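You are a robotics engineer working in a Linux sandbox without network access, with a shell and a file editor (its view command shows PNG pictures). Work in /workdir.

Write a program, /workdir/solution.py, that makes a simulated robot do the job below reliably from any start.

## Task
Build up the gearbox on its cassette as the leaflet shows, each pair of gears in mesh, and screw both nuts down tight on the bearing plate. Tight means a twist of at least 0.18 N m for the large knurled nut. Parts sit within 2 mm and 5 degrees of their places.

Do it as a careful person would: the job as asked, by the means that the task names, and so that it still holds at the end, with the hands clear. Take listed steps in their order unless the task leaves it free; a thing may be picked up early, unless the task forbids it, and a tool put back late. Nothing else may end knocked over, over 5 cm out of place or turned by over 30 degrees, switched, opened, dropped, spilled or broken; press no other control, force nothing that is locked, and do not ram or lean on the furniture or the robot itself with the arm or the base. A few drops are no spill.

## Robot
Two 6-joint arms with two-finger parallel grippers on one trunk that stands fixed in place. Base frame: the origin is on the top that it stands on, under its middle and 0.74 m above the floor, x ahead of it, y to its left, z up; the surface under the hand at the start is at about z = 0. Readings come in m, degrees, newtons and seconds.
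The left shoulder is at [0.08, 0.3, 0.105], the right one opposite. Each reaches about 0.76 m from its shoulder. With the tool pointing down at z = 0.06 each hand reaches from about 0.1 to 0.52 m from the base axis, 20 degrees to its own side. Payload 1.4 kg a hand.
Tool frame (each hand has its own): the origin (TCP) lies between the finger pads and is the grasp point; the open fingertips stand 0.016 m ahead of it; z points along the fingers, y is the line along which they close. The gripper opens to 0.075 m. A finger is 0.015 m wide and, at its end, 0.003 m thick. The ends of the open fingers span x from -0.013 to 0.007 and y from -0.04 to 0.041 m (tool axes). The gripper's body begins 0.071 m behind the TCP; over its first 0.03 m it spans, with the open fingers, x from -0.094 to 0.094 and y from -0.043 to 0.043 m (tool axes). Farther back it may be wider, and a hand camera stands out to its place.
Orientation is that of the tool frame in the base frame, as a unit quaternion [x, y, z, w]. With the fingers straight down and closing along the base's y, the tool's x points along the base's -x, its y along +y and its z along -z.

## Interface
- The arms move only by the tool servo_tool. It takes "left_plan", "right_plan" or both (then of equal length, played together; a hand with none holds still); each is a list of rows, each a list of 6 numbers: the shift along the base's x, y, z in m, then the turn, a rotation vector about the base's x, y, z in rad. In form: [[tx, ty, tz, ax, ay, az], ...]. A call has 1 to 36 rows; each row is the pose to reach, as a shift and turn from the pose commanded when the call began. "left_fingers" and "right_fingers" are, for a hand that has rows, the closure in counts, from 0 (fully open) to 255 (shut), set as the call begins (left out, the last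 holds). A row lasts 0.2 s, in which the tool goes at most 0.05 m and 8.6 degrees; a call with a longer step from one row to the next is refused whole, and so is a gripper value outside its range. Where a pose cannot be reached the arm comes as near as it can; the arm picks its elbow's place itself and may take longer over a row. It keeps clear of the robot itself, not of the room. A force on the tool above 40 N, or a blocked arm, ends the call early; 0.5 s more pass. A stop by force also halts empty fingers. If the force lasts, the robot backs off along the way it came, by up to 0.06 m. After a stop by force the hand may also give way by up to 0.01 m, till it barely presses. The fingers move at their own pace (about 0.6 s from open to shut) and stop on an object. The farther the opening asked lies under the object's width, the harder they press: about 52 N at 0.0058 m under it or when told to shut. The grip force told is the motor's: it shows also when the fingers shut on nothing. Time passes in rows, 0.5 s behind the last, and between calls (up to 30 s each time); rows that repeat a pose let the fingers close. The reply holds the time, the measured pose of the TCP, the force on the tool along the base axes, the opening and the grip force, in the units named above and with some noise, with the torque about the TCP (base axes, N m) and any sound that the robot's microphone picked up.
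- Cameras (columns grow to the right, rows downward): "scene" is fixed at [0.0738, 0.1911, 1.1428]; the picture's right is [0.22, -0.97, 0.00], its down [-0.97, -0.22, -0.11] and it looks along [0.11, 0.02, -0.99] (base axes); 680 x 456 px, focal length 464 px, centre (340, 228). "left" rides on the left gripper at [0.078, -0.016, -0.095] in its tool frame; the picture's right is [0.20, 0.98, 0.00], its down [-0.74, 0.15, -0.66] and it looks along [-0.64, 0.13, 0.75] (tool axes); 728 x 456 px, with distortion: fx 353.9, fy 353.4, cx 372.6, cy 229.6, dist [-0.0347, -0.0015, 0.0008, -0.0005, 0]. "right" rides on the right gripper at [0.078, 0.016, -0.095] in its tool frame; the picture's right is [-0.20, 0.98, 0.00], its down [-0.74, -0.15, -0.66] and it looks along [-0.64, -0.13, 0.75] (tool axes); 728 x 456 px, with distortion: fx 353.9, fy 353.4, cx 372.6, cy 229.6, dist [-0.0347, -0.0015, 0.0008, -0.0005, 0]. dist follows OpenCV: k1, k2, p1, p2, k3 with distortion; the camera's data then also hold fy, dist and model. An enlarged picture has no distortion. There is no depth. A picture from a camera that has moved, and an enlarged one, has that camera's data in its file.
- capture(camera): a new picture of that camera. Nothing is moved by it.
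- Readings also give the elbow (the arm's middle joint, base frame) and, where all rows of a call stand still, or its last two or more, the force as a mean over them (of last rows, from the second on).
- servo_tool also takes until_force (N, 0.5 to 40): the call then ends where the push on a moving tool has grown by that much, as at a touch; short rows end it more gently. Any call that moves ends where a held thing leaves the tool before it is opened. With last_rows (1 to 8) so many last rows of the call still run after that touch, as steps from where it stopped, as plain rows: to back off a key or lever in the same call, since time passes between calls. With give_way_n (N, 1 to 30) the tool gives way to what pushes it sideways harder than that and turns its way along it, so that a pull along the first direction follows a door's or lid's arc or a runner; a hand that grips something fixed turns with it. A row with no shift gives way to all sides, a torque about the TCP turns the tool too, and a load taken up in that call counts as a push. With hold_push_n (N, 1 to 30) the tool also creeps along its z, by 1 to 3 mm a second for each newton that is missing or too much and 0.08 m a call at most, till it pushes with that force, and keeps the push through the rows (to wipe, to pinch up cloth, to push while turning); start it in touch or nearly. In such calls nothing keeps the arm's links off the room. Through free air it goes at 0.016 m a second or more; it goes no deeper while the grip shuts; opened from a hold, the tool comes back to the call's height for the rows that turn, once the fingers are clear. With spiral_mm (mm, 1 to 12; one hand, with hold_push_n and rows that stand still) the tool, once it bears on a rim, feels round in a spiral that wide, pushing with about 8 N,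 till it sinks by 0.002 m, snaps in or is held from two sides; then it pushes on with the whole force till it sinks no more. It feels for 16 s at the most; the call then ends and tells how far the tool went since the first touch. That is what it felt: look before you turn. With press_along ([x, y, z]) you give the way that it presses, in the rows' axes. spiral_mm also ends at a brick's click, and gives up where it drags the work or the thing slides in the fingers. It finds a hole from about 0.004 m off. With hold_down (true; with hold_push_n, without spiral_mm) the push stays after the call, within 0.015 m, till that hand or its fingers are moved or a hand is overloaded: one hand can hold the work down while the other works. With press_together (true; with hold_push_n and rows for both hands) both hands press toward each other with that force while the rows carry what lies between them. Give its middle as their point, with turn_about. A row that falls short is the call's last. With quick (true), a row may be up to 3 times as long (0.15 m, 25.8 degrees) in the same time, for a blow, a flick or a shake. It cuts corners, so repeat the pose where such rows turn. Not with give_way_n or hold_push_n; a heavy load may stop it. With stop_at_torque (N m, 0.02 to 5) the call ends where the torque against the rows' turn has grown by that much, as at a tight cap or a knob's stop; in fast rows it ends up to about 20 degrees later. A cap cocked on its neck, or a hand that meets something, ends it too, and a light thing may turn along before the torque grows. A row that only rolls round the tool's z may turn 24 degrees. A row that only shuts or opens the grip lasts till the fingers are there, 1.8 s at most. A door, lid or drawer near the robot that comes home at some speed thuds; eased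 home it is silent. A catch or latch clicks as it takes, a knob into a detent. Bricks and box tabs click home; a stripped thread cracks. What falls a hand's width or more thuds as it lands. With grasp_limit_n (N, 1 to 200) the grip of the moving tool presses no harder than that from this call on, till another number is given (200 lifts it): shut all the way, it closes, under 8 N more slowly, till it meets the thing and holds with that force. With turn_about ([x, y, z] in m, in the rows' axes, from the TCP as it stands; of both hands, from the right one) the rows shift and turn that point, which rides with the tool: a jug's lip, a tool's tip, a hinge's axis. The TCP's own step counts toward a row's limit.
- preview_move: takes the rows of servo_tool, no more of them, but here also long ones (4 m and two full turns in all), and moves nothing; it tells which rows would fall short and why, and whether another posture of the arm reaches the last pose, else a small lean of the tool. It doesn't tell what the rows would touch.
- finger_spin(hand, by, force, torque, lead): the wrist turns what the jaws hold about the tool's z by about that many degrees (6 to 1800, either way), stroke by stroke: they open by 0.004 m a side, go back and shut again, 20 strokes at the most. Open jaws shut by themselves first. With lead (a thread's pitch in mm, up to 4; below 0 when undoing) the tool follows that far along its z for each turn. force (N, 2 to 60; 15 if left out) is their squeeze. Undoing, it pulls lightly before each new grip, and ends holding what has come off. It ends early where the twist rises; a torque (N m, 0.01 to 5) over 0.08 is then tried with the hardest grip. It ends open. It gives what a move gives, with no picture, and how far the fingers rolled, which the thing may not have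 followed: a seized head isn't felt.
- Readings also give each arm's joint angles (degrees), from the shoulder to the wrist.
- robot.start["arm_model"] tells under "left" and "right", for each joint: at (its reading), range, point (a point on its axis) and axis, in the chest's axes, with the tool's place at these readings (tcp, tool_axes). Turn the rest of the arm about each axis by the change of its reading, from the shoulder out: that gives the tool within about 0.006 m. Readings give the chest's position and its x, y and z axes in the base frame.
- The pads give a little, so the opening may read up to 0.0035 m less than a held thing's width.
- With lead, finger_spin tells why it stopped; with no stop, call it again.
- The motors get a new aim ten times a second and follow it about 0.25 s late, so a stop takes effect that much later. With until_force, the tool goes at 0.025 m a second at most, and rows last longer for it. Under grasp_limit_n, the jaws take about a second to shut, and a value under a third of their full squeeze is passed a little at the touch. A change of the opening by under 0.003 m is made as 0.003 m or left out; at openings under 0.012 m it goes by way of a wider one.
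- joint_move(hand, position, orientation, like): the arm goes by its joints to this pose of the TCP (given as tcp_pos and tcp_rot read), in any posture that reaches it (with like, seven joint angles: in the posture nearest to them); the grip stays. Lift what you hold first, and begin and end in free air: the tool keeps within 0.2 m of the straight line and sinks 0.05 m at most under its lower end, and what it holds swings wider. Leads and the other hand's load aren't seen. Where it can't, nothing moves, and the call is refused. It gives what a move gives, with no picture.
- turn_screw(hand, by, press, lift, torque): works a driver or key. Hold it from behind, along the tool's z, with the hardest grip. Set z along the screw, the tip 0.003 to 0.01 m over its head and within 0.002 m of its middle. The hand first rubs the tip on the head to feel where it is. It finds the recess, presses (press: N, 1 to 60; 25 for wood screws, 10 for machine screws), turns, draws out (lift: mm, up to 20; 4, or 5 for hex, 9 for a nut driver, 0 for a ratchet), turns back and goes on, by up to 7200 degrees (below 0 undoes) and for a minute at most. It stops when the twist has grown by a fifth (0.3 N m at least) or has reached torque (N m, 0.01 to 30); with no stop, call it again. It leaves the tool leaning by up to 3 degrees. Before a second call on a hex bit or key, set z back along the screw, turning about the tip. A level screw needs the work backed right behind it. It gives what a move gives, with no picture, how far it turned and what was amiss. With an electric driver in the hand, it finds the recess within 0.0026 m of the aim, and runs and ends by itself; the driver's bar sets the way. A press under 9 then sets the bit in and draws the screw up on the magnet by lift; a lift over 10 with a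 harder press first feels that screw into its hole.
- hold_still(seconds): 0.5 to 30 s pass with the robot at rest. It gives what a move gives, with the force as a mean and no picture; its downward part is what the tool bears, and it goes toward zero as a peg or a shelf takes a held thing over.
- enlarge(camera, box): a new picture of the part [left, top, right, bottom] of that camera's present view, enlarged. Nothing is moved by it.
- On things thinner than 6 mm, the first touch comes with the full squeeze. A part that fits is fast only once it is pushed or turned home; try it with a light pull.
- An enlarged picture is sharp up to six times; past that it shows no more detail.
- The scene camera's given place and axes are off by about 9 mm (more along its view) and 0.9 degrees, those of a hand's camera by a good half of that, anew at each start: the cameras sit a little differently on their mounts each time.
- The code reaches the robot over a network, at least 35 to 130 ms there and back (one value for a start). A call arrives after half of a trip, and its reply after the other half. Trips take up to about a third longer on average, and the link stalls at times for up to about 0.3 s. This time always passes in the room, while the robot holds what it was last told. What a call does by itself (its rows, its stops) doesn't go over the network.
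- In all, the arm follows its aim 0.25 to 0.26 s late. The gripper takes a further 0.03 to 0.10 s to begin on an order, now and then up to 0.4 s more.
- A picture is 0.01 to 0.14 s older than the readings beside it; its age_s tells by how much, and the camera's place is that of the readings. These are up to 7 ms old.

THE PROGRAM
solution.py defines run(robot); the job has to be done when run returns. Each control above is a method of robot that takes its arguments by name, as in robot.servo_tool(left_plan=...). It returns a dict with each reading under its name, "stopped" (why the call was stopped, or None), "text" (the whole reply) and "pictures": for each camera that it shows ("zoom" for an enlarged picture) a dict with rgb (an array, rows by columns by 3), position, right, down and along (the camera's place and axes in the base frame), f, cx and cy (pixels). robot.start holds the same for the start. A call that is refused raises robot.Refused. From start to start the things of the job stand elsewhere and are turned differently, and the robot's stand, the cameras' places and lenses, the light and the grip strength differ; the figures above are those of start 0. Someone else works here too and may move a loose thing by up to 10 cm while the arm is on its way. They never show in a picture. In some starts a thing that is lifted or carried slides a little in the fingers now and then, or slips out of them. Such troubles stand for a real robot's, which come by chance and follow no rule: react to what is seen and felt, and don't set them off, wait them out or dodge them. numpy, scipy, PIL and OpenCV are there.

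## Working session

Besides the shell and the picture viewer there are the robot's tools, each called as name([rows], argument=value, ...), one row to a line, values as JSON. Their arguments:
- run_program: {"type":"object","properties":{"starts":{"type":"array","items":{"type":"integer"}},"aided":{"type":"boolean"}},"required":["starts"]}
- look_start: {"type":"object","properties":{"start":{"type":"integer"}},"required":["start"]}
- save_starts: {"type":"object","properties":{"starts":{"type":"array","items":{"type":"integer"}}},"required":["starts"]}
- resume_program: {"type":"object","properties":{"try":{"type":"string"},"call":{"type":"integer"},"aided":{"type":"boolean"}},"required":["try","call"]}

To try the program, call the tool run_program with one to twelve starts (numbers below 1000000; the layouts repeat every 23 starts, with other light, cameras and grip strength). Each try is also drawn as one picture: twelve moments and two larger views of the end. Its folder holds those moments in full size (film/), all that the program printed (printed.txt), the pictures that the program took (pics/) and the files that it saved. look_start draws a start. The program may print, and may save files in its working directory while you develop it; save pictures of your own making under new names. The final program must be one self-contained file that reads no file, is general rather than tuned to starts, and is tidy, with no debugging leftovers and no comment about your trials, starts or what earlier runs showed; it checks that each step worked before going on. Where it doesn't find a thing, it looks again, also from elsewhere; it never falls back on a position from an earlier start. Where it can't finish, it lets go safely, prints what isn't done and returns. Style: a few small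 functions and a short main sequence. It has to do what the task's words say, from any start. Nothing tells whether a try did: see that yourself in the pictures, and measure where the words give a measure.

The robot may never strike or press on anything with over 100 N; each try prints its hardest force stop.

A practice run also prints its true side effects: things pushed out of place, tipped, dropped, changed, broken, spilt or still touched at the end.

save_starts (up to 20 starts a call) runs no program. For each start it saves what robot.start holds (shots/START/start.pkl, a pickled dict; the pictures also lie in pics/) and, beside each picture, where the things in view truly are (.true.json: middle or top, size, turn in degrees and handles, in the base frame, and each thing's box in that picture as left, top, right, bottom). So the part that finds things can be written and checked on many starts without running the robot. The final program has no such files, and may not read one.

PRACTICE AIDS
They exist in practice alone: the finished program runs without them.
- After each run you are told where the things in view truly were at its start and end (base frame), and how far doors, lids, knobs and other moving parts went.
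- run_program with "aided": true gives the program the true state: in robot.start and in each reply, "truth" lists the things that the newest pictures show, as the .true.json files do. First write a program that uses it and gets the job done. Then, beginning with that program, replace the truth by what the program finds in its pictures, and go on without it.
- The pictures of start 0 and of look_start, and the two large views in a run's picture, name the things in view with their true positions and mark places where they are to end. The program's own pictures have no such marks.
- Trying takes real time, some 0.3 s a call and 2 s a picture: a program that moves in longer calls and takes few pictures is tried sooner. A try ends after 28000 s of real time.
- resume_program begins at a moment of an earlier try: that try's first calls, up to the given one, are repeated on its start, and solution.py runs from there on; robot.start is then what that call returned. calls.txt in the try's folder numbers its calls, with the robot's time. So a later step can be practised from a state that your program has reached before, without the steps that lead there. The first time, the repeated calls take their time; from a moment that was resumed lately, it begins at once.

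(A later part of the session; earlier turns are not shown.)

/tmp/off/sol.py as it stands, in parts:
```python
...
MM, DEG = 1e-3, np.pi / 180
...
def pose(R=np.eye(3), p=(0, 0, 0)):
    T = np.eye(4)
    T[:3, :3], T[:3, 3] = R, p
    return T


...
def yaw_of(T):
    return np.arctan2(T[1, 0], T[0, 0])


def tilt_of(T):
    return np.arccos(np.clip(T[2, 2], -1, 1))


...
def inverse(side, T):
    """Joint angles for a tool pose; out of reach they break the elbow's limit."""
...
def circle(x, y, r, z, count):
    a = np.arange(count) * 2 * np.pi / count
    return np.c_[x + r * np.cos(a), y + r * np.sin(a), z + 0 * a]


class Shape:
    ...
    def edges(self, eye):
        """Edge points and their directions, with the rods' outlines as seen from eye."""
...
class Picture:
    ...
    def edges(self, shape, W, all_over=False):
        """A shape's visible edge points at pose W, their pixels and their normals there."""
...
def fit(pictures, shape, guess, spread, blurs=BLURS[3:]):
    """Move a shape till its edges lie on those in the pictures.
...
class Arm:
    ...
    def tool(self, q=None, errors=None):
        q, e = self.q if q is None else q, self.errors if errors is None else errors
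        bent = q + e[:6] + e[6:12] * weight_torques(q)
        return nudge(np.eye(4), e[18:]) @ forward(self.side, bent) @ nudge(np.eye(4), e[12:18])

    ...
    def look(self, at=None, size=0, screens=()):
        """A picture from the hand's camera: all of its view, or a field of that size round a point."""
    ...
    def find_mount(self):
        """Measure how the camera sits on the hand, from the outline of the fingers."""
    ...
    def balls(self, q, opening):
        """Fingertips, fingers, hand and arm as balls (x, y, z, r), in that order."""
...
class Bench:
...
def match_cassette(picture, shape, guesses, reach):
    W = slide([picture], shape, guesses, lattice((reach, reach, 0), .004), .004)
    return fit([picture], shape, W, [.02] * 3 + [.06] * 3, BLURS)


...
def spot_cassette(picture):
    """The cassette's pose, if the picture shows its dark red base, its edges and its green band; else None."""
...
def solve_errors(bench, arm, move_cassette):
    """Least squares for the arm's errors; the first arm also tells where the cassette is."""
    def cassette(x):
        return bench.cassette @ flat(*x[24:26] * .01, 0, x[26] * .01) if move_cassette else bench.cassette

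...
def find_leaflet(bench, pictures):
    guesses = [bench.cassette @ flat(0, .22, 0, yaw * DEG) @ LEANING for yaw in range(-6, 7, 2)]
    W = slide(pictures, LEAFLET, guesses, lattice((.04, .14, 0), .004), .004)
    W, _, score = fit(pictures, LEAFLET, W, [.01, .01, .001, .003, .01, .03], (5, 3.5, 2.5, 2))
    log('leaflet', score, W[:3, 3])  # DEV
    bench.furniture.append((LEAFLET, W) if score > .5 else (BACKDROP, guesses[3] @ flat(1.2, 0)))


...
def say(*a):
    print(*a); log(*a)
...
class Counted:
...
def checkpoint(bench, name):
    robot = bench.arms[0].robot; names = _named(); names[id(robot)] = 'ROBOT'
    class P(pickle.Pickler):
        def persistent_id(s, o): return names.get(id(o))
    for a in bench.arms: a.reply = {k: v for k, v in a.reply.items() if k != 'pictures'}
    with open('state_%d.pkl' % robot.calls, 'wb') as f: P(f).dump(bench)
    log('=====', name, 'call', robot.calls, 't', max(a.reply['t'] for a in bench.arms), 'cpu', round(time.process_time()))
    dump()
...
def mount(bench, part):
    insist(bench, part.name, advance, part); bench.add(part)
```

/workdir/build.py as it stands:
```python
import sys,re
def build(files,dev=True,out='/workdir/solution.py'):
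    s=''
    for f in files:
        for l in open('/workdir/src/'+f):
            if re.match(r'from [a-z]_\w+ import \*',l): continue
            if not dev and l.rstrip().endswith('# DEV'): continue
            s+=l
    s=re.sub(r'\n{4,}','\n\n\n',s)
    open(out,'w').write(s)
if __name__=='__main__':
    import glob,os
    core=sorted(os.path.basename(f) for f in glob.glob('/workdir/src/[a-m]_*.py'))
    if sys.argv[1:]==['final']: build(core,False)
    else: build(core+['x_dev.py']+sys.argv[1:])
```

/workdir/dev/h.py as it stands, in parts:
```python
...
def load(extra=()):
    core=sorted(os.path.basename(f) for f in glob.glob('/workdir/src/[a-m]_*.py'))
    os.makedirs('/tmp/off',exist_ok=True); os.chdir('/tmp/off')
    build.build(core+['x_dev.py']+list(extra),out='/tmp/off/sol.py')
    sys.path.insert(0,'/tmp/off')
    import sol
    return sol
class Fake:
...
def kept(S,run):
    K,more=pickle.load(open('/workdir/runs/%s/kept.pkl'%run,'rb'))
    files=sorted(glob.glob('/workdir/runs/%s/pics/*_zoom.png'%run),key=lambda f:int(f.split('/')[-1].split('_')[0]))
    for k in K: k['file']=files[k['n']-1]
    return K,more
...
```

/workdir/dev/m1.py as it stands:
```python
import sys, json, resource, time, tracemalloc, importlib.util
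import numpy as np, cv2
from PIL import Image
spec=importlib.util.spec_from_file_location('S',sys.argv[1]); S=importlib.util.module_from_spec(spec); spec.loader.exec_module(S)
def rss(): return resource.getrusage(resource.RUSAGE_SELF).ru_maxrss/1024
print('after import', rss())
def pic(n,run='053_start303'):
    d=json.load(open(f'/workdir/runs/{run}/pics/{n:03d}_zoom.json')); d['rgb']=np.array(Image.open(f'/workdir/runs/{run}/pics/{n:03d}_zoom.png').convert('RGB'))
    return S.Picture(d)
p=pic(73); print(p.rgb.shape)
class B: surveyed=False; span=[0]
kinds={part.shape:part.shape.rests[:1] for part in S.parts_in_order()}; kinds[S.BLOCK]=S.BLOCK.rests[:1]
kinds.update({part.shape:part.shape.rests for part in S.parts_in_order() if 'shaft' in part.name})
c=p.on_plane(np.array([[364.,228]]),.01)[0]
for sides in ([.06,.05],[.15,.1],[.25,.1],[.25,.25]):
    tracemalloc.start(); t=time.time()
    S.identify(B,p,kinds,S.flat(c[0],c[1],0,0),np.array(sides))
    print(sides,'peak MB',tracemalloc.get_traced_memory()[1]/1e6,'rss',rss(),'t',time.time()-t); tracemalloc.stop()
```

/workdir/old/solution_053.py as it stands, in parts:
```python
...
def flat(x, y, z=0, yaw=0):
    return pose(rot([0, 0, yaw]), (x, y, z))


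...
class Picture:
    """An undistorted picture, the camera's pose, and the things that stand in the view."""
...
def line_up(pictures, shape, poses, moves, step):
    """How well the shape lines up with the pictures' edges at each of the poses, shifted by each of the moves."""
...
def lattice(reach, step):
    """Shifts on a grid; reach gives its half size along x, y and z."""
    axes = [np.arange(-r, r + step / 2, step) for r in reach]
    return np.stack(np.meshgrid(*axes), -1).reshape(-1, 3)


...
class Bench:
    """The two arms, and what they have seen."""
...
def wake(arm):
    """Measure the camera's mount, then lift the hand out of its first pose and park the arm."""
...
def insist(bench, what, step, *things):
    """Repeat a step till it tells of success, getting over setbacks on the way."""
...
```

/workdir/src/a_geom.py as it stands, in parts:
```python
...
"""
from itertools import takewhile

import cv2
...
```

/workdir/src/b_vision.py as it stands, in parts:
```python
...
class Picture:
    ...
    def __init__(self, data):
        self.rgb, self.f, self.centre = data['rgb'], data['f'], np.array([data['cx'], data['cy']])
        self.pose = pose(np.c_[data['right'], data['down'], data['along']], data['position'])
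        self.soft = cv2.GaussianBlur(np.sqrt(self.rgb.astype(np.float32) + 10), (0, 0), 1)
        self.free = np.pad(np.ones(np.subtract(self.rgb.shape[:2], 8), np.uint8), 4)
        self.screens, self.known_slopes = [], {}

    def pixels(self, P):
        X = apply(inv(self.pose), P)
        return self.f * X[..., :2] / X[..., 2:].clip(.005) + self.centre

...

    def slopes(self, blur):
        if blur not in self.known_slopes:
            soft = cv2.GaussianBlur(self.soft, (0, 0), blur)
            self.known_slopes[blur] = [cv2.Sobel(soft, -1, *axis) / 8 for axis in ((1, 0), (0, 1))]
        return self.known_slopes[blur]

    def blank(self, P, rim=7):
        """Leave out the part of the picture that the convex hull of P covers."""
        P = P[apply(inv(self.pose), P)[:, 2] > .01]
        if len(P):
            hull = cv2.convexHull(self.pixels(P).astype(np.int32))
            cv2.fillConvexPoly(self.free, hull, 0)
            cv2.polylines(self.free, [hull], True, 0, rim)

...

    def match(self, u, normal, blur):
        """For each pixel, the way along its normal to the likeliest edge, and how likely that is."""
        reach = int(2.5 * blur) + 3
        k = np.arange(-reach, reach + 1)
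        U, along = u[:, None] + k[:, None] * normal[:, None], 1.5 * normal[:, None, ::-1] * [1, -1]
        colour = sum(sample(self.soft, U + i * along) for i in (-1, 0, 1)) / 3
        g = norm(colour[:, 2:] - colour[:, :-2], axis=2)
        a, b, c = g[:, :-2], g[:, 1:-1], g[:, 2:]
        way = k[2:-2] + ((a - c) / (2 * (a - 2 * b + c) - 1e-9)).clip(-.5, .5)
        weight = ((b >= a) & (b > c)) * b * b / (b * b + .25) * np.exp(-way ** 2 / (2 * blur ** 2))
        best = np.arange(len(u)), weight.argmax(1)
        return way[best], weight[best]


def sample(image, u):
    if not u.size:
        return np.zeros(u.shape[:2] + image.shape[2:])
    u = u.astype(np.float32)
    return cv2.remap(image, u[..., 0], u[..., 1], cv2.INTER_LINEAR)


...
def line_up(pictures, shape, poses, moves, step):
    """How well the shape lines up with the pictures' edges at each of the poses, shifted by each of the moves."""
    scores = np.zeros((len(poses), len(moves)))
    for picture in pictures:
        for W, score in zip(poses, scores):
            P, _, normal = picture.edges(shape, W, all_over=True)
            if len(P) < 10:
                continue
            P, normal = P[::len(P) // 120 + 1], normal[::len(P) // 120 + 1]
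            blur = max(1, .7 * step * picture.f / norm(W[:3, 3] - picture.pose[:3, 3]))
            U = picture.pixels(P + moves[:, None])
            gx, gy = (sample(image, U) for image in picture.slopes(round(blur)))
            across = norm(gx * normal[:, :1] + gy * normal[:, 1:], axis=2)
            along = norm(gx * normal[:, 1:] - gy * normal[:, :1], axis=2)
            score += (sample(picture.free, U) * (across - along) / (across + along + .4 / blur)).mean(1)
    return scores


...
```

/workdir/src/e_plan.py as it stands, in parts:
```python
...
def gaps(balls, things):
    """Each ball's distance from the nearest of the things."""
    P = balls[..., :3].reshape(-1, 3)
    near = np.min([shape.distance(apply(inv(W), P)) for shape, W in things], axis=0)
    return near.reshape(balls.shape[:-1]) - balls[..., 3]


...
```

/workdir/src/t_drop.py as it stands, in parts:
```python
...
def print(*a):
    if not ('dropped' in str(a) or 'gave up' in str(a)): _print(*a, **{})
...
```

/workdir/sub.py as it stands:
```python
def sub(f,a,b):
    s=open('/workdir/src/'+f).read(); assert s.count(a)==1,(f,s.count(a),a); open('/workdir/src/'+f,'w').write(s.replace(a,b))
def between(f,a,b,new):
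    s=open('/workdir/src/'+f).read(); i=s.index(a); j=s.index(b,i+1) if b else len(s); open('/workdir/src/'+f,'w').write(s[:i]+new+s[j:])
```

```bash
cd /workdir && cat src/x_dev.py src/t_probe.py; python3 - <<'EOF'
from sub import *
sub('a_geom.py','from itertools import takewhile\n','from functools import lru_cache\nfrom itertools import takewhile\n')
sub('b_vision.py','self.screens, self.known_slopes = [], {}','self.screens = []')
between('b_vision.py','    def slopes(self, blur):','    def blank(','''    @lru_cache(5)
    def slopes(self, blur):
        soft = cv2.GaussianBlur(self.soft, (0, 0), blur)
        return [cv2.Sobel(soft, -1, *axis) / 8 for axis in ((1, 0), (0, 1))]

''')
sub('b_vision.py','''    def match(self, u, normal, blur):''','''    def agreement(self, P, normal, blur):
        """For each row of points, how well the picture's edges there run across the normals."""
        U = self.pixels(P)
        gx, gy = (sample(image, U) for image in self.slopes(round(blur)))
        across = norm(gx * normal[:, :1] + gy * normal[:, 1:], axis=2)
        along = norm(gx * normal[:, 1:] - gy * normal[:, :1], axis=2)
        return (sample(self.free, U) * (across - along) / (across + along + .4 / blur)).mean(1)

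    def match(self, u, normal, blur):''')
between('b_vision.py','            U = picture.pixels(P + moves[:, None])','    return scores','''            score += np.concatenate([picture.agreement(P + batch[:, None], normal, blur) for batch in batches])
''')
sub('b_vision.py','    scores = np.zeros((len(poses), len(moves)))\n','    scores, batches = np.zeros((len(poses), len(moves))), np.array_split(moves, len(moves) // 200 + 1)\n')
import build
import glob,os
core=sorted(os.path.basename(f) for f in glob.glob('/workdir/src/[a-m]_*.py'))
build.build(core,False,'/tmp/new.py')
EOF
python3 dev/m1.py /tmp/new.py
```

```text
from d_arm import *
import pickle, time
np.set_printoptions(precision=2, suppress=True, linewidth=170)
LOGF = open('log.txt', 'w')
def log(*a):
    print(*a, file=LOGF); LOGF.flush()
def say(*a):
    print(*a); log(*a)
def trace(arm, options=None):
    r = arm.reply
    extra = [l for l in r['text'].split('\n') if not l.startswith(('left_', 'right_', 'chest', 't:', 'truth', 'left joints', 'right joints'))]
    log('  t%.1f' % r['t'], arm.name[0], arm.tool()[:3, 3] * 1e3, 'err', mmdeg(delta(arm.reading, arm.aim)), 'F', np.array(r[arm.name + '_ft_force']), 'w%.1f' % (arm.width * 1e3),
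        'g', r[arm.name + '_grip_force'], options or '', ' | '.join(extra)[:400])
def mmdeg(d): return np.r_[d[:3] * 1e3, d[3:] / DEG]
SHOTS = [0]
def show(tag, picture, *items):
    im = picture.rgb[..., ::-1].copy(); im[picture.free == 0] //= 2
    for k, (shape, W) in enumerate(items):
        for p in picture.edges(shape, W)[1]: cv2.circle(im, (int(round(p[0])), int(round(p[1]))), 1, [(0, 255, 0), (255, 255, 0), (255, 0, 255)][k % 3], -1)
    SHOTS[0] += 1; cv2.putText(im, '%d %s' % (SHOTS[0], tag), (6, 20), 0, .6, (0, 255, 255), 2)
    cv2.imwrite('v%03d_%s.jpg' % (SHOTS[0], tag.replace(' ', '_')), im)
KEPT = []
TAG = ['']
def keep(arm, picture, at, size):
    KEPT.append(dict(n=len(KEPT) + 1, tag=TAG[0], arm=arm.name, q=arm.q, width=arm.width, pose=picture.pose, at=at, size=size, free=cv2.imencode('.png', picture.free)[1]))
    picture.n = len(KEPT)
def dump(name='kept.pkl', **more):
    pickle.dump((KEPT, more), open(name, 'wb'))
def NAMES(shape):
    for n in ('BEARING', 'INPUT_SHAFT', 'OUTPUT_SHAFT', 'PLATE', 'NUT', 'BLOCK'):
        if globals()[n] is shape: return n
    return shape.marks[0][1] + ('IN' if shape.round[0, 2] < .013 else 'OUT')
class Counted:
    def __init__(s, robot): s.r, s.calls, s.start, s.Refused = robot, 0, robot.start, robot.Refused
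    def __getattr__(s, name):
        def call(**kw):
            s.calls += 1; return getattr(s.r, name)(**kw)
        return call
def _named():
    return {id(v): k for k, v in globals().items() if isinstance(v, Shape) or (isinstance(v, type) and k in ('Shape', 'Part', 'Arm', 'Bench', 'Stop', 'Picture'))}
def checkpoint(bench, name):
    robot = bench.arms[0].robot; names = _named(); names[id(robot)] = 'ROBOT'
    class P(pickle.Pickler):
        def persistent_id(s, o): return names.get(id(o))
    for a in bench.arms: a.reply = {k: v for k, v in a.reply.items() if k != 'pictures'}
    with open('state_%d.pkl' % robot.calls, 'wb') as f: P(f).dump(bench)
    log('=====', name, 'call', robot.calls, 't', max(a.reply['t'] for a in bench.arms), 'cpu', round(time.process_time()))
    dump()
def restore(path, robot):
    class U(pickle.Unpickler):
        def persistent_load(s, k): return robot if k == 'ROBOT' else globals()[k]
    return U(open(path, 'rb')).load()
def resumed(robot):
    run, call, steps = open('/workdir/resume.txt').read().split()
    bench = restore('/workdir/runs/%s/state_%s.pkl' % (run, call), robot); robot.calls = int(call)
    try:
        for _ in range(int(steps)):
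            if bench.loose: mount(bench, bench.loose[0])
    except Setback as why: say('STOPPED', why)
    checkpoint(bench, 'END')
def spy(arm):
    if 'truth' not in arm.robot.start: return ''
    r = arm.robot.r.capture(camera=arm.name); arm.robot.calls += 1
    return [(t['centre'][2], t['yaw']) for t in r['truth'] if 'nut' in t['name']]
def mount(bench, part):
    insist(bench, part.name, advance, part); bench.add(part)
def run(robot):
    bench = Bench(robot)
    for arm in bench.arms: wake(arm)
    arm = bench.arms[0]; arm.wait(4, .038); part = bench.loose[4]; R = np.random.default_rng(int(abs(arm.reading[0, 3]) * 1e6)); out = []
    while len(out) < 200:
        r, az, lean, yaw = R.uniform([.06, -125, -40, 0], [.2, 125, 50, 360])
        W = flat(.06 + r * np.cos(az * DEG), .3 + r * np.sin(az * DEG), R.uniform(-.008, .01), yaw * DEG)
        qs = [arm.joints(raised(W @ grasp(part, lean * DEG), h)) for h in np.arange(.1, -.001, -.01)]
        g = gaps(arm.balls(qs[-1], .038), [(STAND, np.eye(4))]).min()
        if min(map(slack, qs)) < 3 * DEG or not -.025 < g < .04: continue
        up = np.r_[qs[0][0], PARK[1:5], qs[0][5]]; mid = qs[0] + np.array([0, 0, -.5, 0, 0, 0])
        way = [*np.linspace(PARK, up, 6)[1:], *np.linspace(up, mid, 5)[1:], *np.linspace(mid, qs[0], 5)[1:-1], *qs]
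        try: t = robot.preview_move(left_plan=[delta(forward(1, q), arm.aim).tolist() for q in way])['text']
        except robot.Refused as e: t = 'refused ' + str(e)
        try: t1 = robot.preview_move(left_plan=[delta(forward(1, way[-1]), arm.aim).tolist()])['text']
        except robot.Refused as e: t1 = 'refused ' + str(e)
        out.append((np.array(way), t, t1))
    pickle.dump(out, open('probe.pkl', 'wb'))
after import 93.7890625
(453, 728, 3)
[0.06, 0.05] peak MB 16.597432 rss 121.2421875 t 0.571171760559082
[0.15, 0.1] peak MB 16.828592 rss 128.9921875 t 2.31138277053833
[0.25, 0.1] peak MB 3.844769 rss 128.9921875 t 4.164017200469971
[0.25, 0.25] peak MB 4.721731 rss 128.9921875 t 8.406307458877563
```

```bash
cd /workdir && cat > src/t_short.py <<'EOF'
def run(robot):
    import resource
    robot = Counted(robot); bench = Bench(robot)
    for arm in bench.arms: wake(arm)
    insist(bench, 'survey', survey)
    say('peak MB', resource.getrusage(resource.RUSAGE_SELF).ru_maxrss / 1024)
    mount(bench, bench.loose[0])
    checkpoint(bench, 'END')
EOF
python3 - <<'EOF'
import importlib.util, json, numpy as np
from PIL import Image
R=[]
for f in ('old/solution_053.py','/tmp/new.py'):
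    spec=importlib.util.spec_from_file_location('S',f); S=importlib.util.module_from_spec(spec); spec.loader.exec_module(S)
    d=json.load(open('runs/053_start303/pics/068_zoom.json')); d['rgb']=np.array(Image.open('runs/053_start303/pics/068_zoom.png').convert('RGB'))
    p=S.Picture(d); R.append(S.line_up([p],S.BEARING,[S.flat(.36,.22),S.flat(.4,.2)],S.lattice((.08,.08,0),.002),.002))
print(R[0].shape, abs(R[0]-R[1]).max(), R[0].max())
EOF
python3 build.py t_short.py
```

```text
(2, 6561) 0.0 0.6287040243612608
```

run_program(starts=[321,303])

```text
start 321: the program ran to its end; ended at 177 s after 105 calls; force stops 0; side effects: none; picture: runs/054_start321/film.png
truly, at the start (base frame, m): ball bearing middle [0.256, 0.295, 0.005], turned 170.0 degrees; ball bearing middle [0.466, 0.207, 0.005], turned -147.0 degrees; input shaft middle [0.443, 0.142, 0.054], turned -38.0 degrees; output shaft middle [0.437, 0.316, 0.059], turned -86.0 degrees; white banded output gear middle [0.306, -0.059, 0.01], turned 5.0 degrees; yellow banded output gear middle [0.146, -0.078, 0.01], turned -50.0 degrees; yellow banded input gear middle [0.261, 0.465, 0.01], turned 86.0 degrees; red banded output gear middle [0.151, 0.11, 0.01], turned -174.0 degrees; red banded input gear middle [0.386, 0.239, 0.01], turned 166.0 degrees; blue banded input gear middle [0.176, 0.268, 0.01], turned -16.0 degrees; bearing plate middle [0.396, -0.201, 0.006], turned -96.0 degrees; large knurled nut middle [0.383, -0.08, 0.008], turned 31.0 degrees; shaft block middle [0.436, 0.343, 0.012], turned -86.0 degrees; gearbox leaflet middle [0.616, 0.163, 0.133], turned -88.0 degrees; blue relay middle [0.294, 0.608, 0.022], turned -90.0 degrees; ignition module middle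 [0.377, 0.648, 0.031], turned -90.0 degrees
truly, at the end (base frame, m): ball bearing middle [0.312, 0.181, 0.023], turned 126.0 degrees; ball bearing middle [0.466, 0.207, 0.005], turned -147.0 degrees; input shaft middle [0.443, 0.142, 0.054], turned -38.0 degrees; output shaft middle [0.437, 0.316, 0.059], turned -86.0 degrees; white banded output gear middle [0.306, -0.059, 0.01], turned 5.0 degrees; yellow banded output gear middle [0.146, -0.078, 0.01], turned -50.0 degrees; yellow banded input gear middle [0.261, 0.465, 0.01], turned 86.0 degrees; red banded output gear middle [0.151, 0.11, 0.01], turned -174.0 degrees; red banded input gear middle [0.386, 0.239, 0.01], turned 166.0 degrees; blue banded output gear middle [0.212, 0.186, 0.01], turned 4.0 degrees; blue banded input gear middle [0.176, 0.268, 0.01], turned -16.0 degrees; bearing plate middle [0.396, -0.201, 0.006], turned -96.0 degrees; shaft block middle [0.436, 0.343, 0.012], turned -86.0 degrees; gearbox leaflet middle [0.616, 0.163, 0.133], turned -88.0 degrees; blue relay middle [0.294, 0.608, 0.022], turned -90.0 degrees; black relay middle [0.234, 0.608, 0.022], turned -90.0 degrees
peak MB 279.76953125

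start 303: the program ran to its end; ended at 210 s after 113 calls; force stops 0; side effects: none; picture: runs/054_start303/film.png
truly, at the start (base frame, m): ball bearing middle [0.358, 0.217, 0.005], turned -7.0 degrees; ball bearing middle [0.414, 0.233, 0.005], turned -93.0 degrees; input shaft middle [0.233, 0.351, 0.012], turned -91.0 degrees; output shaft middle [0.337, 0.28, 0.059], turned -90.0 degrees; white banded output gear middle [0.414, -0.022, 0.01], turned -77.0 degrees; yellow banded output gear middle [0.125, -0.181, 0.01], turned 135.0 degrees; yellow banded input gear middle [0.109, 0.176, 0.01], turned 94.0 degrees; red banded output gear middle [0.34, -0.222, 0.01], turned 9.0 degrees; red banded input gear middle [0.223, 0.457, 0.01], turned 66.0 degrees; blue banded output gear middle [0.395, -0.129, 0.01], turned 140.0 degrees; blue banded input gear middle [0.12, 0.021, 0.01], turned -51.0 degrees; bearing plate middle [0.227, -0.23, 0.006], turned -95.0 degrees; large knurled nut middle [0.445, 0.141, 0.008], turned 56.0 degrees; large knurled nut middle [0.416, 0.31, 0.008], turned -167.0 degrees; shaft block middle [0.337, 0.307, 0.012], turned -90.0 degrees; gearbox leaflet middle [0.581, 0.108, 0.133], turned -90.0 degrees
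truly, at the end (base frame, m): ball bearing middle [0.262, 0.131, 0.023], turned -22.0 degrees; ball bearing middle [0.414, 0.233, 0.005], turned -93.0 degrees; output shaft middle [0.337, 0.28, 0.059], turned -90.0 degrees; white banded output gear middle [0.414, -0.022, 0.01], turned -77.0 degrees; yellow banded output gear middle [0.125, -0.181, 0.01], turned 135.0 degrees; yellow banded input gear middle [0.109, 0.176, 0.01], turned 94.0 degrees; red banded output gear middle [0.34, -0.222, 0.01], turned 9.0 degrees; blue banded output gear middle [0.395, -0.129, 0.01], turned 140.0 degrees; blue banded input gear middle [0.12, 0.021, 0.01], turned -51.0 degrees; bearing plate middle [0.227, -0.23, 0.006], turned -95.0 degrees; large knurled nut middle [0.445, 0.141, 0.008], turned 56.0 degrees; large knurled nut middle [0.416, 0.31, 0.008], turned -167.0 degrees; shaft block middle [0.337, 0.307, 0.012], turned -90.0 degrees; gearbox leaflet middle [0.581, 0.108, 0.133], turned -90.0 degrees; blue relay middle [0.244, 0.558, 0.022], turned -90.0 degrees; black relay middle [0.184, 0.558, 0.022], turned -90.0 degrees
peak MB 277.5625
```

```bash
cd /workdir && cat > solution.py <<'EOF'
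def run(robot):
    print(robot.start['text'][:1500])
    r = robot.hold_still(seconds=.5)
    print(r['text'][:900])
    robot.capture(camera='left'); robot.capture(camera='scene')
EOF
```

```text
(no output)
```

resume_program(try="053_start321", call=113)

```text
start 321: the program ran to its end; ended at 266 s after 3 calls; force stops 0; side effects: gear leaflet is still touched; picture: runs/055_start321/film.png
truly, at the start (base frame, m): ball bearing middle [0.256, 0.295, 0.005], turned 170.0 degrees; ball bearing middle [0.466, 0.207, 0.005], turned -147.0 degrees; input shaft middle [0.443, 0.142, 0.054], turned -38.0 degrees; output shaft middle [0.437, 0.316, 0.059], turned -86.0 degrees; white banded output gear middle [0.306, -0.059, 0.01], turned 5.0 degrees; yellow banded output gear middle [0.146, -0.078, 0.01], turned -50.0 degrees; yellow banded input gear middle [0.261, 0.465, 0.01], turned 86.0 degrees; red banded output gear middle [0.151, 0.11, 0.01], turned -174.0 degrees; red banded input gear middle [0.386, 0.239, 0.01], turned 166.0 degrees; blue banded input gear middle [0.176, 0.268, 0.01], turned -16.0 degrees; bearing plate middle [0.396, -0.201, 0.006], turned -96.0 degrees; large knurled nut middle [0.383, -0.08, 0.008], turned 31.0 degrees; shaft block middle [0.436, 0.343, 0.012], turned -86.0 degrees; gearbox leaflet middle [0.616, 0.163, 0.133], turned -88.0 degrees; blue relay middle [0.294, 0.608, 0.022], turned -90.0 degrees; ignition module middle [0.377, 0.648, 0.031], turned -90.0 degrees
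truly, at the end (base frame, m): ball bearing middle [0.256, 0.295, 0.005], turned 170.0 degrees; ball bearing middle [0.467, 0.212, 0.005], turned -148.0 degrees; input shaft middle [0.443, 0.142, 0.054], turned -38.0 degrees; output shaft middle [0.437, 0.316, 0.059], turned -86.0 degrees; white banded output gear middle [0.306, -0.059, 0.01], turned 5.0 degrees; yellow banded output gear middle [0.146, -0.078, 0.01], turned -50.0 degrees; yellow banded input gear middle [0.261, 0.465, 0.01], turned 86.0 degrees; red banded output gear middle [0.151, 0.11, 0.01], turned -174.0 degrees; red banded input gear middle [0.386, 0.239, 0.01], turned 166.0 degrees; blue banded input gear middle [0.176, 0.268, 0.01], turned -16.0 degrees; bearing plate middle [0.396, -0.201, 0.006], turned -96.0 degrees; large knurled nut middle [0.383, -0.08, 0.008], turned 31.0 degrees; shaft block middle [0.436, 0.343, 0.012], turned -86.0 degrees; gearbox leaflet middle [0.624, 0.164, 0.133], turned -89.0 degrees; blue relay middle [0.294, 0.608, 0.022], turned -90.0 degrees; ignition module middle [0.377, 0.648, 0.031], turned -90.0 degrees
t: 264.3
left_tcp_pos: [0.4682, 0.2132, 0.0253]
left_tcp_rot: [-0.182, 0.983, -0.001, -0.017]
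left_ft_force: [-4.3, 0.9, 3.6]
left_torque: [-0.02, -0.48, -0.06]
left_grip_width: 0.05
left_grip_force: 0.1
left_joint angles: [8.7, 46.3, 0.0, 62.8, 72.6, 89.2, 29.7]
left_elbow: [0.2681, 0.268, 0.287]
right_tcp_pos: [0.2934, -0.3052, 0.5186]
right_tcp_rot: [0.002, 0.667, -0.005, 0.745]
right_ft_force: [0.5, 0.6, -0.1]
right_torque: [0.0, 0.01, 0.01]
right_grip_width: 0.0751
right_grip_force: 0.1
right_joint angles: [-2.9, -36.5, 0.0, 80.4, 39.6, 87.7, 0.0]
right_elbow: [-0.077, -0.2931, 0.3169]
left joints allow a turn about the tool's z of: [150.0, -90.0]
chest position: [0.0, -0.0, 0.1049]
chest axes: [[1.0, 0.0, 0.0001], [0.0, 1.0, 0.0], [-0.0001, 0.0, 1.0]]
t: 265.4
left_tcp_pos: [0.4683, 0.2132, 0.0254]
left_tcp_rot: [-0.182, 0.983, -0.001, -0.017]
left_ft_force: [-3.3, -0.4, 3.9]
left_mean force: [-2.92, 0.07, 3.71]
left_torque: [-0.01, -0.51, 0.0]
left_grip_width: 0.05
left_grip_force: 0.0
left_joint angles: [8.7, 46.3, 0.0, 62.8, 72.6, 89.2, 29.7]
left_elbow: [0.2681, 0.268, 0.287]
right_tcp_pos: [0.2934, -0.3052, 0.5186]
right_tcp_rot: [0.002, 0.667, -0.005, 0.745]
right_ft_force: [0.0, -0.9, -0.1]
right_mean force: [0.08, 0.04, 0.06]
right_torque: [-0.02, 0.02, -0.01]
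right_grip_width: 0.0751
right_grip_force: 0.1
right_joint angles: [-2.9, -36.5, 0.0, 80.4, 39.6, 87.7, 0.0]
right_elbow: [-0.077, -0.2931, 0.3169]
chest position: [0.0, -0.0, 0.1049]
chest axes: [[1.0, 0.0, 0.0001], [0.0, 1.0, 0.0], [-0.0001, 0.0, 1.0]]
```

resume_program(try="053_start321", call=115)

```text
start 321: the program ran to its end; ended at 269 s after 3 calls; force stops 0; side effects: none; picture: runs/056_start321/film.png
truly, at the start (base frame, m): ball bearing middle [0.256, 0.295, 0.005], turned 170.0 degrees; ball bearing middle [0.466, 0.207, 0.005], turned -147.0 degrees; input shaft middle [0.443, 0.142, 0.054], turned -38.0 degrees; output shaft middle [0.437, 0.316, 0.059], turned -86.0 degrees; white banded output gear middle [0.306, -0.059, 0.01], turned 5.0 degrees; yellow banded output gear middle [0.146, -0.078, 0.01], turned -50.0 degrees; yellow banded input gear middle [0.261, 0.465, 0.01], turned 86.0 degrees; red banded output gear middle [0.151, 0.11, 0.01], turned -174.0 degrees; red banded input gear middle [0.386, 0.239, 0.01], turned 166.0 degrees; blue banded input gear middle [0.176, 0.268, 0.01], turned -16.0 degrees; bearing plate middle [0.396, -0.201, 0.006], turned -96.0 degrees; large knurled nut middle [0.383, -0.08, 0.008], turned 31.0 degrees; shaft block middle [0.436, 0.343, 0.012], turned -86.0 degrees; gearbox leaflet middle [0.616, 0.163, 0.133], turned -88.0 degrees; blue relay middle [0.294, 0.608, 0.022], turned -90.0 degrees; ignition module middle [0.377, 0.648, 0.031], turned -90.0 degrees
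truly, at the end (base frame, m): ball bearing middle [0.256, 0.295, 0.005], turned 170.0 degrees; ball bearing middle [0.468, 0.212, 0.005], turned -152.0 degrees; input shaft middle [0.443, 0.142, 0.054], turned -38.0 degrees; output shaft middle [0.437, 0.316, 0.059], turned -86.0 degrees; white banded output gear middle [0.306, -0.059, 0.01], turned 5.0 degrees; yellow banded output gear middle [0.146, -0.078, 0.01], turned -50.0 degrees; yellow banded input gear middle [0.261, 0.465, 0.01], turned 86.0 degrees; red banded output gear middle [0.151, 0.11, 0.01], turned -174.0 degrees; red banded input gear middle [0.386, 0.239, 0.01], turned 166.0 degrees; blue banded input gear middle [0.176, 0.268, 0.01], turned -16.0 degrees; bearing plate middle [0.396, -0.201, 0.006], turned -96.0 degrees; large knurled nut middle [0.383, -0.08, 0.008], turned 31.0 degrees; shaft block middle [0.436, 0.343, 0.012], turned -86.0 degrees; gearbox leaflet middle [0.624, 0.164, 0.133], turned -89.0 degrees; blue relay middle [0.294, 0.608, 0.022], turned -90.0 degrees; ignition module middle [0.377, 0.648, 0.031], turned -90.0 degrees
t: 267.4
left_tcp_pos: [0.4674, 0.2122, 0.0345]
left_tcp_rot: [-0.181, 0.983, -0.004, -0.018]
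left_ft_force: [2.5, 0.0, 1.1]
left_torque: [0.03, 0.03, -0.04]
left_grip_width: 0.0
left_grip_force: 41.0
left_joint angles: [8.8, 46.0, 0.0, 61.3, 74.5, 88.9, 29.6]
left_elbow: [0.2671, 0.268, 0.288]
right_tcp_pos: [0.2934, -0.3053, 0.5186]
right_tcp_rot: [0.002, 0.667, -0.005, 0.745]
right_ft_force: [0.5, 0.6, -0.3]
right_torque: [0.0, 0.0, 0.02]
right_grip_width: 0.0751
right_grip_force: 0.1
right_joint angles: [-2.9, -36.4, 0.0, 80.4, 39.6, 87.7, 0.0]
right_elbow: [-0.077, -0.2931, 0.3169]
left joints allow a turn about the tool's z of: [150.0, -90.0]
chest position: [0.0, -0.0, 0.1049]
chest axes: [[1.0, 0.0, 0.0], [0.0, 1.0, 0.0], [0.0, 0.0, 1.0]]
stopped in row 3 (left hand): the held thing left the tool; the commanded pose is now the measured one
t: 268.5
left_tcp_pos: [0.4673, 0.2123, 0.0344]
left_tcp_rot: [-0.181, 0.983, -0.003, -0.018]
left_ft_force: [0.4, -0.8, 0.7]
left_mean force: [1.37, -0.47, 0.53]
left_torque: [0.03, -0.03, 0.02]
left_grip_width: 0.0
left_grip_force: 40.6
left_joint angles: [8.8, 46.0, 0.0, 61.3, 74.5, 88.9, 29.6]
left_elbow: [0.2671, 0.268, 0.288]
right_tcp_pos: [0.2934, -0.3053, 0.5186]
right_tcp_rot: [0.002, 0.667, -0.005, 0.745]
right_ft_force: [0.0, -0.9, -0.3]
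right_mean force: [0.08, 0.07, -0.07]
right_torque: [-0.02, 0.01, 0.0]
right_grip_width: 0.0751
right_grip_force: 0.1
right_joint angles: [-2.9, -36.4, 0.0, 80.4, 39.6, 87.7, 0.0]
right_elbow: [-0.077, -0.2931, 0.3169]
chest position: [0.0, -0.0, 0.1049]
chest axes: [[1.0, 0.0, 0.0], [0.0, 1.0, 0.0], [0.0, 0.0, 1.0]]
```

```bash
cd /workdir && python3 build.py final; ls -d runs/05[4-9]*
```

```text
runs/054_start303
runs/054_start321
runs/055_start321
runs/056_start321
```

```bash
cd /workdir && cat dev/k1.py | head -50; cat src/c_parts.py | sed -n 1,80p; grep -n "joint_move" runs/053_start321/calls.txt | awk '{printf "%s ", $1}'; echo; grep -h "^leaflet" runs/05[124]_*/log.txt runs/04[5-9]_*/log.txt | awk '{printf "%.2f ", $2}'
```

```text
# offline kinematic walk through all layouts: choose + routes
from h import *
S=load(); import numpy as np,time
from numpy.linalg import inv,norm
DEG=S.DEG
def truth_bench(k):
    b=S.Bench(Fake(k)); pool=list(TRUTH[k]); lf=[x for x in pool if x['name']=='gearbox leaflet']
    L=S.flat(*lf[0]['centre'][:2],0,lf[0]['yaw']*DEG); K=L@S.flat(0,-.319)
    KS=json.load(open('/workdir/dev/cass.json')) if os.path.exists('/workdir/dev/cass.json') else {}
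    if str(k) in KS: K=S.flat(*KS[str(k)][:2],0,KS[str(k)][2]*DEG)
    b.cassette=K; b.span=[K[1,3]]; b.surveyed=True; b.arms.sort(key=lambda a:-a.side*K[1,3])
    b.furniture=[(S.LEAFLET,L@S.flat(0,-.0965)@S.LEANING)]+[(S.BLOCK,S.flat(*x['centre'][:2],0,x['yaw']*DEG)) for x in pool if x['name']=='shaft block']
    for p in b.loose:
        t=[t for t in pool if all(w in t['name'].split() for w in p.name.split()) and not(p.name=='bearing' and 'plate' in t['name'])]
        if t:
            t=t[0]; pool.remove(t); p.pose=S.flat(*t['centre'][:2],t['foot_top_z'][0],t['yaw']*DEG)@S.flat(-.004*(p.name=='plate'),0); b.span.append(p.pose[1,3])
            if 'shaft' in p.name and t['foot_top_z'][1]<.05: p.pose=S.flat(*t['centre'][:2],0,t['yaw']*DEG)@p.shape.rests[1]
    for a in b.arms: a.sightings=[0]*20; a.goal=S.PARK
    return b
if __name__=='__main__':
  for k in map(int,sys.argv[1:]):
    b=truth_bench(k); out=[]; t0=time.time()
    def go(arm,T,op):
        q=T if T.ndim==1 else arm.joints(T); n=len(S.route(arm,q,op,b.obstacles(arm))); arm.goal=q; return n
    for p in list(b.loose):
        o=''
        try:
            while p.pose is not None:
                arm,G,yaw,stop=S.choose(b,p); st=S.whereabouts(b,p)
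                o+='%s%d'%('' if arm is b.arms[0] else 'X',round(np.arccos(-G[2,2])/DEG))
                go(arm,S.raised(S.spun(st.pose,yaw)@G,st.lift),st.opening); arm.load=(p,inv(G))
                y=S.best_yaw(arm,p,stop,G,b.obstacles(arm))[1]
                go(arm,S.raised(S.spun(stop.pose,y),stop.lift)@G,p.width); arm.load=None; p.pose=stop.pose
                if stop.placed:
                    if p.name=='nut': o+='s%d'%round(-stop.swing[0]/DEG)
                    break
                o+='>'
            else: o='?'
        except S.Setback as e: o+='#'+str(e)[:12]; b.arms[0].load=b.arms[1].load=None
        out.append(o); b.add(p)
    try: go(b.arms[0],S.PARK,0)
    except S.Setback: out.append('#park')
    print(k,b.cassette[:2,3],' '.join('%3s'%o for o in out),round(time.time()-t0),flush=True)
from b_vision import *


# ---------------------------------------------------------------- the things of the job (mm)
# The cassette's frame lies on the table between the seats, with x toward the green post.

SEAT = {'input': -23, 'output': 23}
POSTS, POST_TOP, STUD_TOP, PITCH = (-66, 74), 107, 126.5, 1.25
BASE_TOP, SEAT_FLOOR, BAR_TOP, SHAFT_FOOT, SHAFT_TOP = 9, 18, 23.5, 8.7, 118

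# Colours as logarithms against the table's: red over green, blue over green, brightness.
COLOUR = dict(white=(-.15, .28, .3), yellow=(0, -.85, .35), red=(.85, .23, -.65), blue=(-.55, .9, -.25),
              green=(-1, -.25, .1), orange=(.55, 0, -.35), brass=(0, -.4, 0), dark=(0, .1, -.9), wood=(0, -.05, -.1))


CASSETTE = Shape(
    rods=[rod for x in POSTS for rod in ((x, 0, 8.9, BAR_TOP, POST_TOP), (x, 0, 3.85, POST_TOP, 125))],
    boxes=[(-92, 100, -50, 50, 2.4, BASE_TOP), (-79, 87, -26, 26, BASE_TOP, BAR_TOP)],
    rings=[(x, 0, r, z) for x in POSTS for r, z in ((8.9, BAR_TOP), (8.9, POST_TOP), (2.9, STUD_TOP))]
    + [(x, 0, 17.2, BAR_TOP) for x in SEAT.values()] + [(x, y, 7.2, 9.5) for x in (-80, 88) for y in (-39, 39)],
    paths=[outline(-92, 100, -50, 50, 2.4), outline(-80.3, 88.3, -27.2, 27.2, BASE_TOP),
           outline(-79, 87, -26, 26, BAR_TOP)],
    step=1.6)
BEARING = Shape(
    rods=[(0, 0, 16, 0, 9.6)], rings=[(0, 0, 15.9, 9.5)] + [(0, 0, r, z) for r in (13.27, 8.5, 5.9) for z in (0, 10)],
    step=.7, marks=[((0, 0, 11, z), 'orange') for z in (0, 10)], tilts=[90])
INPUT_SHAFT = Shape(
    rods=[(0, 0, 5.9, 1.5, 19), (0, 0, 11.1, 31, 40.5), (0, 0, 7.4, 40.5, 96.3), (0, 0, 5.9, 96.3, 107.5)],
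    cores=[(0, 0, 15, 19, 29)],
    rings=[(0, 0, r, z)
           for r, z in ((5.9, 1.5), (11.1, 35), (11.1, 40.5), (7.4, 40.5), (7.4, 96.3), (5.9, 97.8), (4.4, 109))],
    marks=[((0, 0, 7.4, 70), 'dark'), ((0, 0, 11.1, 38), 'white')], tilts=[96.7], slender=True)
OUTPUT_SHAFT = Shape(
    rods=[(0, 0, 10.7, 19, 22), (0, 0, 8.4, 22, 96.4), (0, 0, 5.9, 96.4, 107.5)], cores=[(0, 0, 5.9, 0, 19)],
    rings=[(0, 0, r, z) for r, z in ((10.7, 19), (10.7, 22), (8.4, 22), (8.4, 96.4), (5.9, 97.8), (4.4, 109))],
    marks=[((0, 0, 8.4, 70), 'wood')], tilts=[91.8], slender=True)
PLATE = Shape(
    boxes=[(-80, 88, -20, 20, 0, 12)],
    rings=[(x, 0, r, 12) for x in SEAT.values() for r in (6.1, 9.4)] + [(x, 0, 4.3, 12) for x in POSTS],
    paths=[outline(-80, 88, -20, 20, 12)] + [[(x, -20, 12), (x, 20, 12)] for x in (44, 56)],
    marks=[((50, 0, 4, 12), 'green')])
NUT = Shape(
    rods=[(0, 0, 11.7, 2, 15)], cores=[(0, 0, 13, 0, 2)],
    rings=[(0, 0, 11.7, 15), (0, 0, 4.5, 15), (0, 0, 13, 0), (0, 0, 4.5, 0)],
    step=.7, marks=[((0, 0, 8, z), 'brass') for z in (0, 15)], tilts=[93, 180])
BLOCK = Shape(boxes=[(-52, 52, -22, 22, 0, 24)], paths=[outline(-52, 52, -22, 22, z) for z in (0, 24)],
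              marks=[((0, 0, 10, 24), 'wood')])
LEAFLET = Shape(boxes=[(-220, 220, 0, 10, 0, 330)], step=4,
                paths=[[(-210, 0, 250), (-210, 0, 0), (210, 0, 0), (210, 0, 250)]])
LEANING = pose(rot([-.62, 0, 0]))  # as a leaflet stands
STAND = Shape(cores=[(0, 0, 50, 0, 1200)] + [(60, y, *size) for y in (-300, 300) for size in ((40, 0, 60), (70, 60, 140))],
              boxes=[(20, 96, y - 102, y + 102, 0, 20) for y in (-300, 300)])
TABLE = Shape(boxes=[(-2000, 2000, -2000, 2000, -500, 0)])


def gear_shape(teeth, hub, bore, colour):
    return Shape(rods=[(0, 0, hub, 9, 18.6)], cores=[(0, 0, teeth + 2, 0, 9)], step=.7,
                 rings=[(0, 0, teeth - 2.5, 9), (0, 0, hub, 18.5), (0, 0, bore, 19),
                        (0, 0, teeth - 3, 0), (0, 0, bore + .4, 0)],
                 marks=[((0, 0, hub - 2.5, 19), colour)], tilts=[90, 180])


class Part:
    """A part: its shape, how wide and how low the fingers take it, and its place on the cassette."""

    def __init__(self, name, shape, width, tip, x, z, entry):
        self.name, self.shape, self.width, self.tip = name, shape, width * MM, tip * MM
        self.grips = [(self.width, self.tip),
                      (shape.size()[0], .0045) if 'gear' in name else (self.width, .55 * shape.size()[2])]
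        self.place = flat(x * MM, 0, z * MM)
        self.short = max(0, BAR_TOP + .5 - z - tip) * MM  # the fingertips stop it this far above its place
        self.entry = (entry - z) * MM - self.short  # and this far above that it first meets the assembly
        self.pose, self.tumbled, self.set_downs = None, False, 0

    def choose_grip(self):
        """A short part that has tumbled is taken half way up; a gear then by its teeth instead of its hub."""
        self.tumbled = not (upright(self.pose) or self.shape.slender)
        self.width, self.tip = self.grips[self.tumbled]

    def opening(self):
116:116 150:150 185:185 208:208 233:233 266:266 298:298 315:315 330:330 362:362 389:389 425:425 456:456 552:552 576:576 629:629 652:652 655:655 712:712 723:723 753:753 756:756 850:850 861:861 
0.73 0.73 0.79 0.75 0.78 0.77 0.72 0.77 0.72 0.72 0.74 0.75 0.68 0.74 0.78 0.73 0.75 0.73 0.73 0.69 0.77 0.74 0.72 0.73 0.79 0.76 0.77 0.73 0.77 0.76 0.77 0.73 0.78 0.76 0.74 0.73 0.75 0.76 0.72 0.75 0.78 0.75 0.73 0.78 
```

```bash
cd /workdir && cat dev/h.py; cat > dev/r1.py <<'EOF'
# replay a final try's calibration and leaflet fit from its pictures
from h import *
import numpy as np, glob
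from numpy.linalg import inv,norm
from PIL import Image
S=load(); DEG=S.DEG
run=sys.argv[1]
def data(f):
    d=json.load(open(f[:-3]+'json')); d['rgb']=np.array(Image.open(f).convert('RGB')); return d
files=sorted(glob.glob('/workdir/runs/%s/pics/*_zoom.png'%run),key=lambda f:int(f.split('/')[-1].split('_')[0]))
b=S.Bench(Fake(int(run.split('start')[1])%23)); arm=b.arms[0]
class R:
    def enlarge(s,camera,box): return {'pictures':{'zoom':s.d}}
arm.robot=R()
def at(i):
    arm.robot.d=d=data(files[i]); P=S.Picture(d).pose
    U,_,V=np.linalg.svd(P[:3,:3]); P[:3,:3]=U@V
    arm.reading=P@inv(arm.given_mount); arm.q=S.inverse(1,arm.reading); return d
at(0); arm.find_mount(); arm.width=0.
i=2
while True:
    at(i); i+=1; W=S.spot_cassette(arm.look())
    if W is not None: break
b.cassette=S.flat(W[0,3],W[1,3],0,S.yaw_of(W)); b.span=[W[1,3]]; pictures=[]
while len(arm.sightings)<11:
    at(i); pictures.append((arm.q,arm.look()))
    W,_,_=S.match_cassette(pictures[-1][1],b.assembly,[b.cassette],.05 if len(arm.sightings)<4 else .016)
    at(i+1); picture=arm.look(); i+=2
    W,info,score=S.fit([picture],b.assembly,W,[.02]*3+[.06]*3)
    if score>.55:
        doubt=inv(info+np.eye(6))+np.diag([.0005]*3+[.003]*3)**2
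        arm.sightings.append((arm.q,inv(picture.pose)@W,np.linalg.cholesky(inv(doubt)).T)); S.solve_errors(b,arm,True)
for q,p in pictures: p.pose=arm.tool(q)@arm.mount
pictures=[p for _,p in pictures]
S.log=print
S.find_leaflet(b,pictures); shape,W=b.furniture[0]
print('cassette',b.cassette[:2,3]*1e3,S.yaw_of(b.cassette)/DEG,'leaflet',shape is S.LEAFLET,W[:3,3]*1e3,S.yaw_of(W)/DEG, S.tilt_of(W)/DEG)
ims=[]
for p in pictures:
    im=p.rgb[...,::-1].copy()
    for u in p.edges(S.LEAFLET,W)[1]: cv2.circle(im,(int(u[0]),int(u[1])),2,(0,255,0),-1)
    ims.append(cv2.resize(im,(364,228)))
ims+=[ims[0]*0]*(-len(ims)%4); cv2.imwrite('/workdir/view/n2.png',np.vstack([np.hstack(ims[k:k+4]) for k in range(0,len(ims),4)]))
if len(sys.argv)>2:
    from scipy.spatial.transform import Rotation
    T=S.pose(Rotation.from_quat([-0.182,0.983,-0.001,-0.017]).as_matrix(),[0.4682,0.2132,0.0253]); q=S.inverse(1,T)
    print('tool',arm.tool(q)[:3,3], 'z axis',arm.tool(q)[:3,2]); balls=arm.balls(q,.05); g=S.gaps(balls,[(shape,W)]); k=g.argmin(); print('gap',g.min(),k,balls[k])
    for mid,yaw in (([.616,.163],-88),([.624,.164],-89)):
        L=S.flat(*mid,0,yaw*DEG)@S.flat(0,-.0965)@S.LEANING; g=S.gaps(balls,[(S.LEAFLET,L)]); k=g.argmin(); print('true',L[:3,3],'gap',g.min(),k,balls[k])
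EOF
cd dev && python3 r1.py 053_start321 1
```

```text
import sys,os,pickle,time
sys.path.insert(0,'/workdir')
import build,glob
def load(extra=()):
    core=sorted(os.path.basename(f) for f in glob.glob('/workdir/src/[a-m]_*.py'))
    os.makedirs('/tmp/off',exist_ok=True); os.chdir('/tmp/off')
    build.build(core+['x_dev.py']+list(extra),out='/tmp/off/sol.py')
    sys.path.insert(0,'/tmp/off')
    import sol
    return sol
class Fake:
    def __init__(s,n): s.start=pickle.load(open('/workdir/shots/%d/start.pkl'%(n if n<40 else n%23),'rb'))
    def preview_move(s,**k): Fake.previews=getattr(Fake,'previews',0)+1; return dict(text='')
import cv2,json,numpy as np
def kept(S,run):
    K,more=pickle.load(open('/workdir/runs/%s/kept.pkl'%run,'rb'))
    files=sorted(glob.glob('/workdir/runs/%s/pics/*_zoom.png'%run),key=lambda f:int(f.split('/')[-1].split('_')[0]))
    for k in K: k['file']=files[k['n']-1]
    return K,more
def pic(S,k):
    j=json.load(open(k['file'][:-3]+'json')); j['rgb']=cv2.imread(k['file'])[...,::-1].copy()
    p=S.Picture(j); p.pose=k['pose']; p.free=cv2.imdecode(k['free'],0); return p
RUNS=['028_start4','028_start16','029_start3','029_start8','029_start13','029_start21','029_start35','029_start38']
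TRUTH=pickle.load(open('/workdir/dev/truths.pkl','rb'))
def bench_of(S,run):
    K,more=kept(S,run); n=int(run.split('start')[1]); b=S.Bench(Fake(n)); b.cassette=more['K']
    for a,(e,m,s) in zip(b.arms,more['arms']): a.errors,a.mount,a.sightings=e,m,s
    arms={a.name:a for a in b.arms}
    for k in K: k['pose']=arms[k['arm']].tool(k['q'])@arms[k['arm']].mount
    return b,K,TRUTH[n%23]
def state(S,run,call=None):
    n=int(run.split('start')[1]); fs=sorted(glob.glob('/workdir/runs/%s/state_*.pkl'%run),key=lambda f:int(f.split('_')[-1][:-4]))
    return S.restore(fs[0] if call is None else '/workdir/runs/%s/state_%d.pkl'%(run,call),Fake(n))
leaflet 0.7220922842900267 [ 0.53  0.16 -0.  ]
cassette [317.43 162.82] -89.76514423027633 leaflet True [529.02 162.22  -0.37] -87.77129029438387 35.55208761446554
tool [0.47 0.22 0.02] z axis [ 0.  0. -1.]
gap 0.01205475087854425 43 [0.56 0.21 0.08 0.01]
true [0.52 0.16 0.  ] gap 0.004183490242083043 43 [0.56 0.21 0.08 0.01]
true [0.53 0.16 0.  ] gap 0.011372011587937502 43 [0.56 0.21 0.08 0.01]
```

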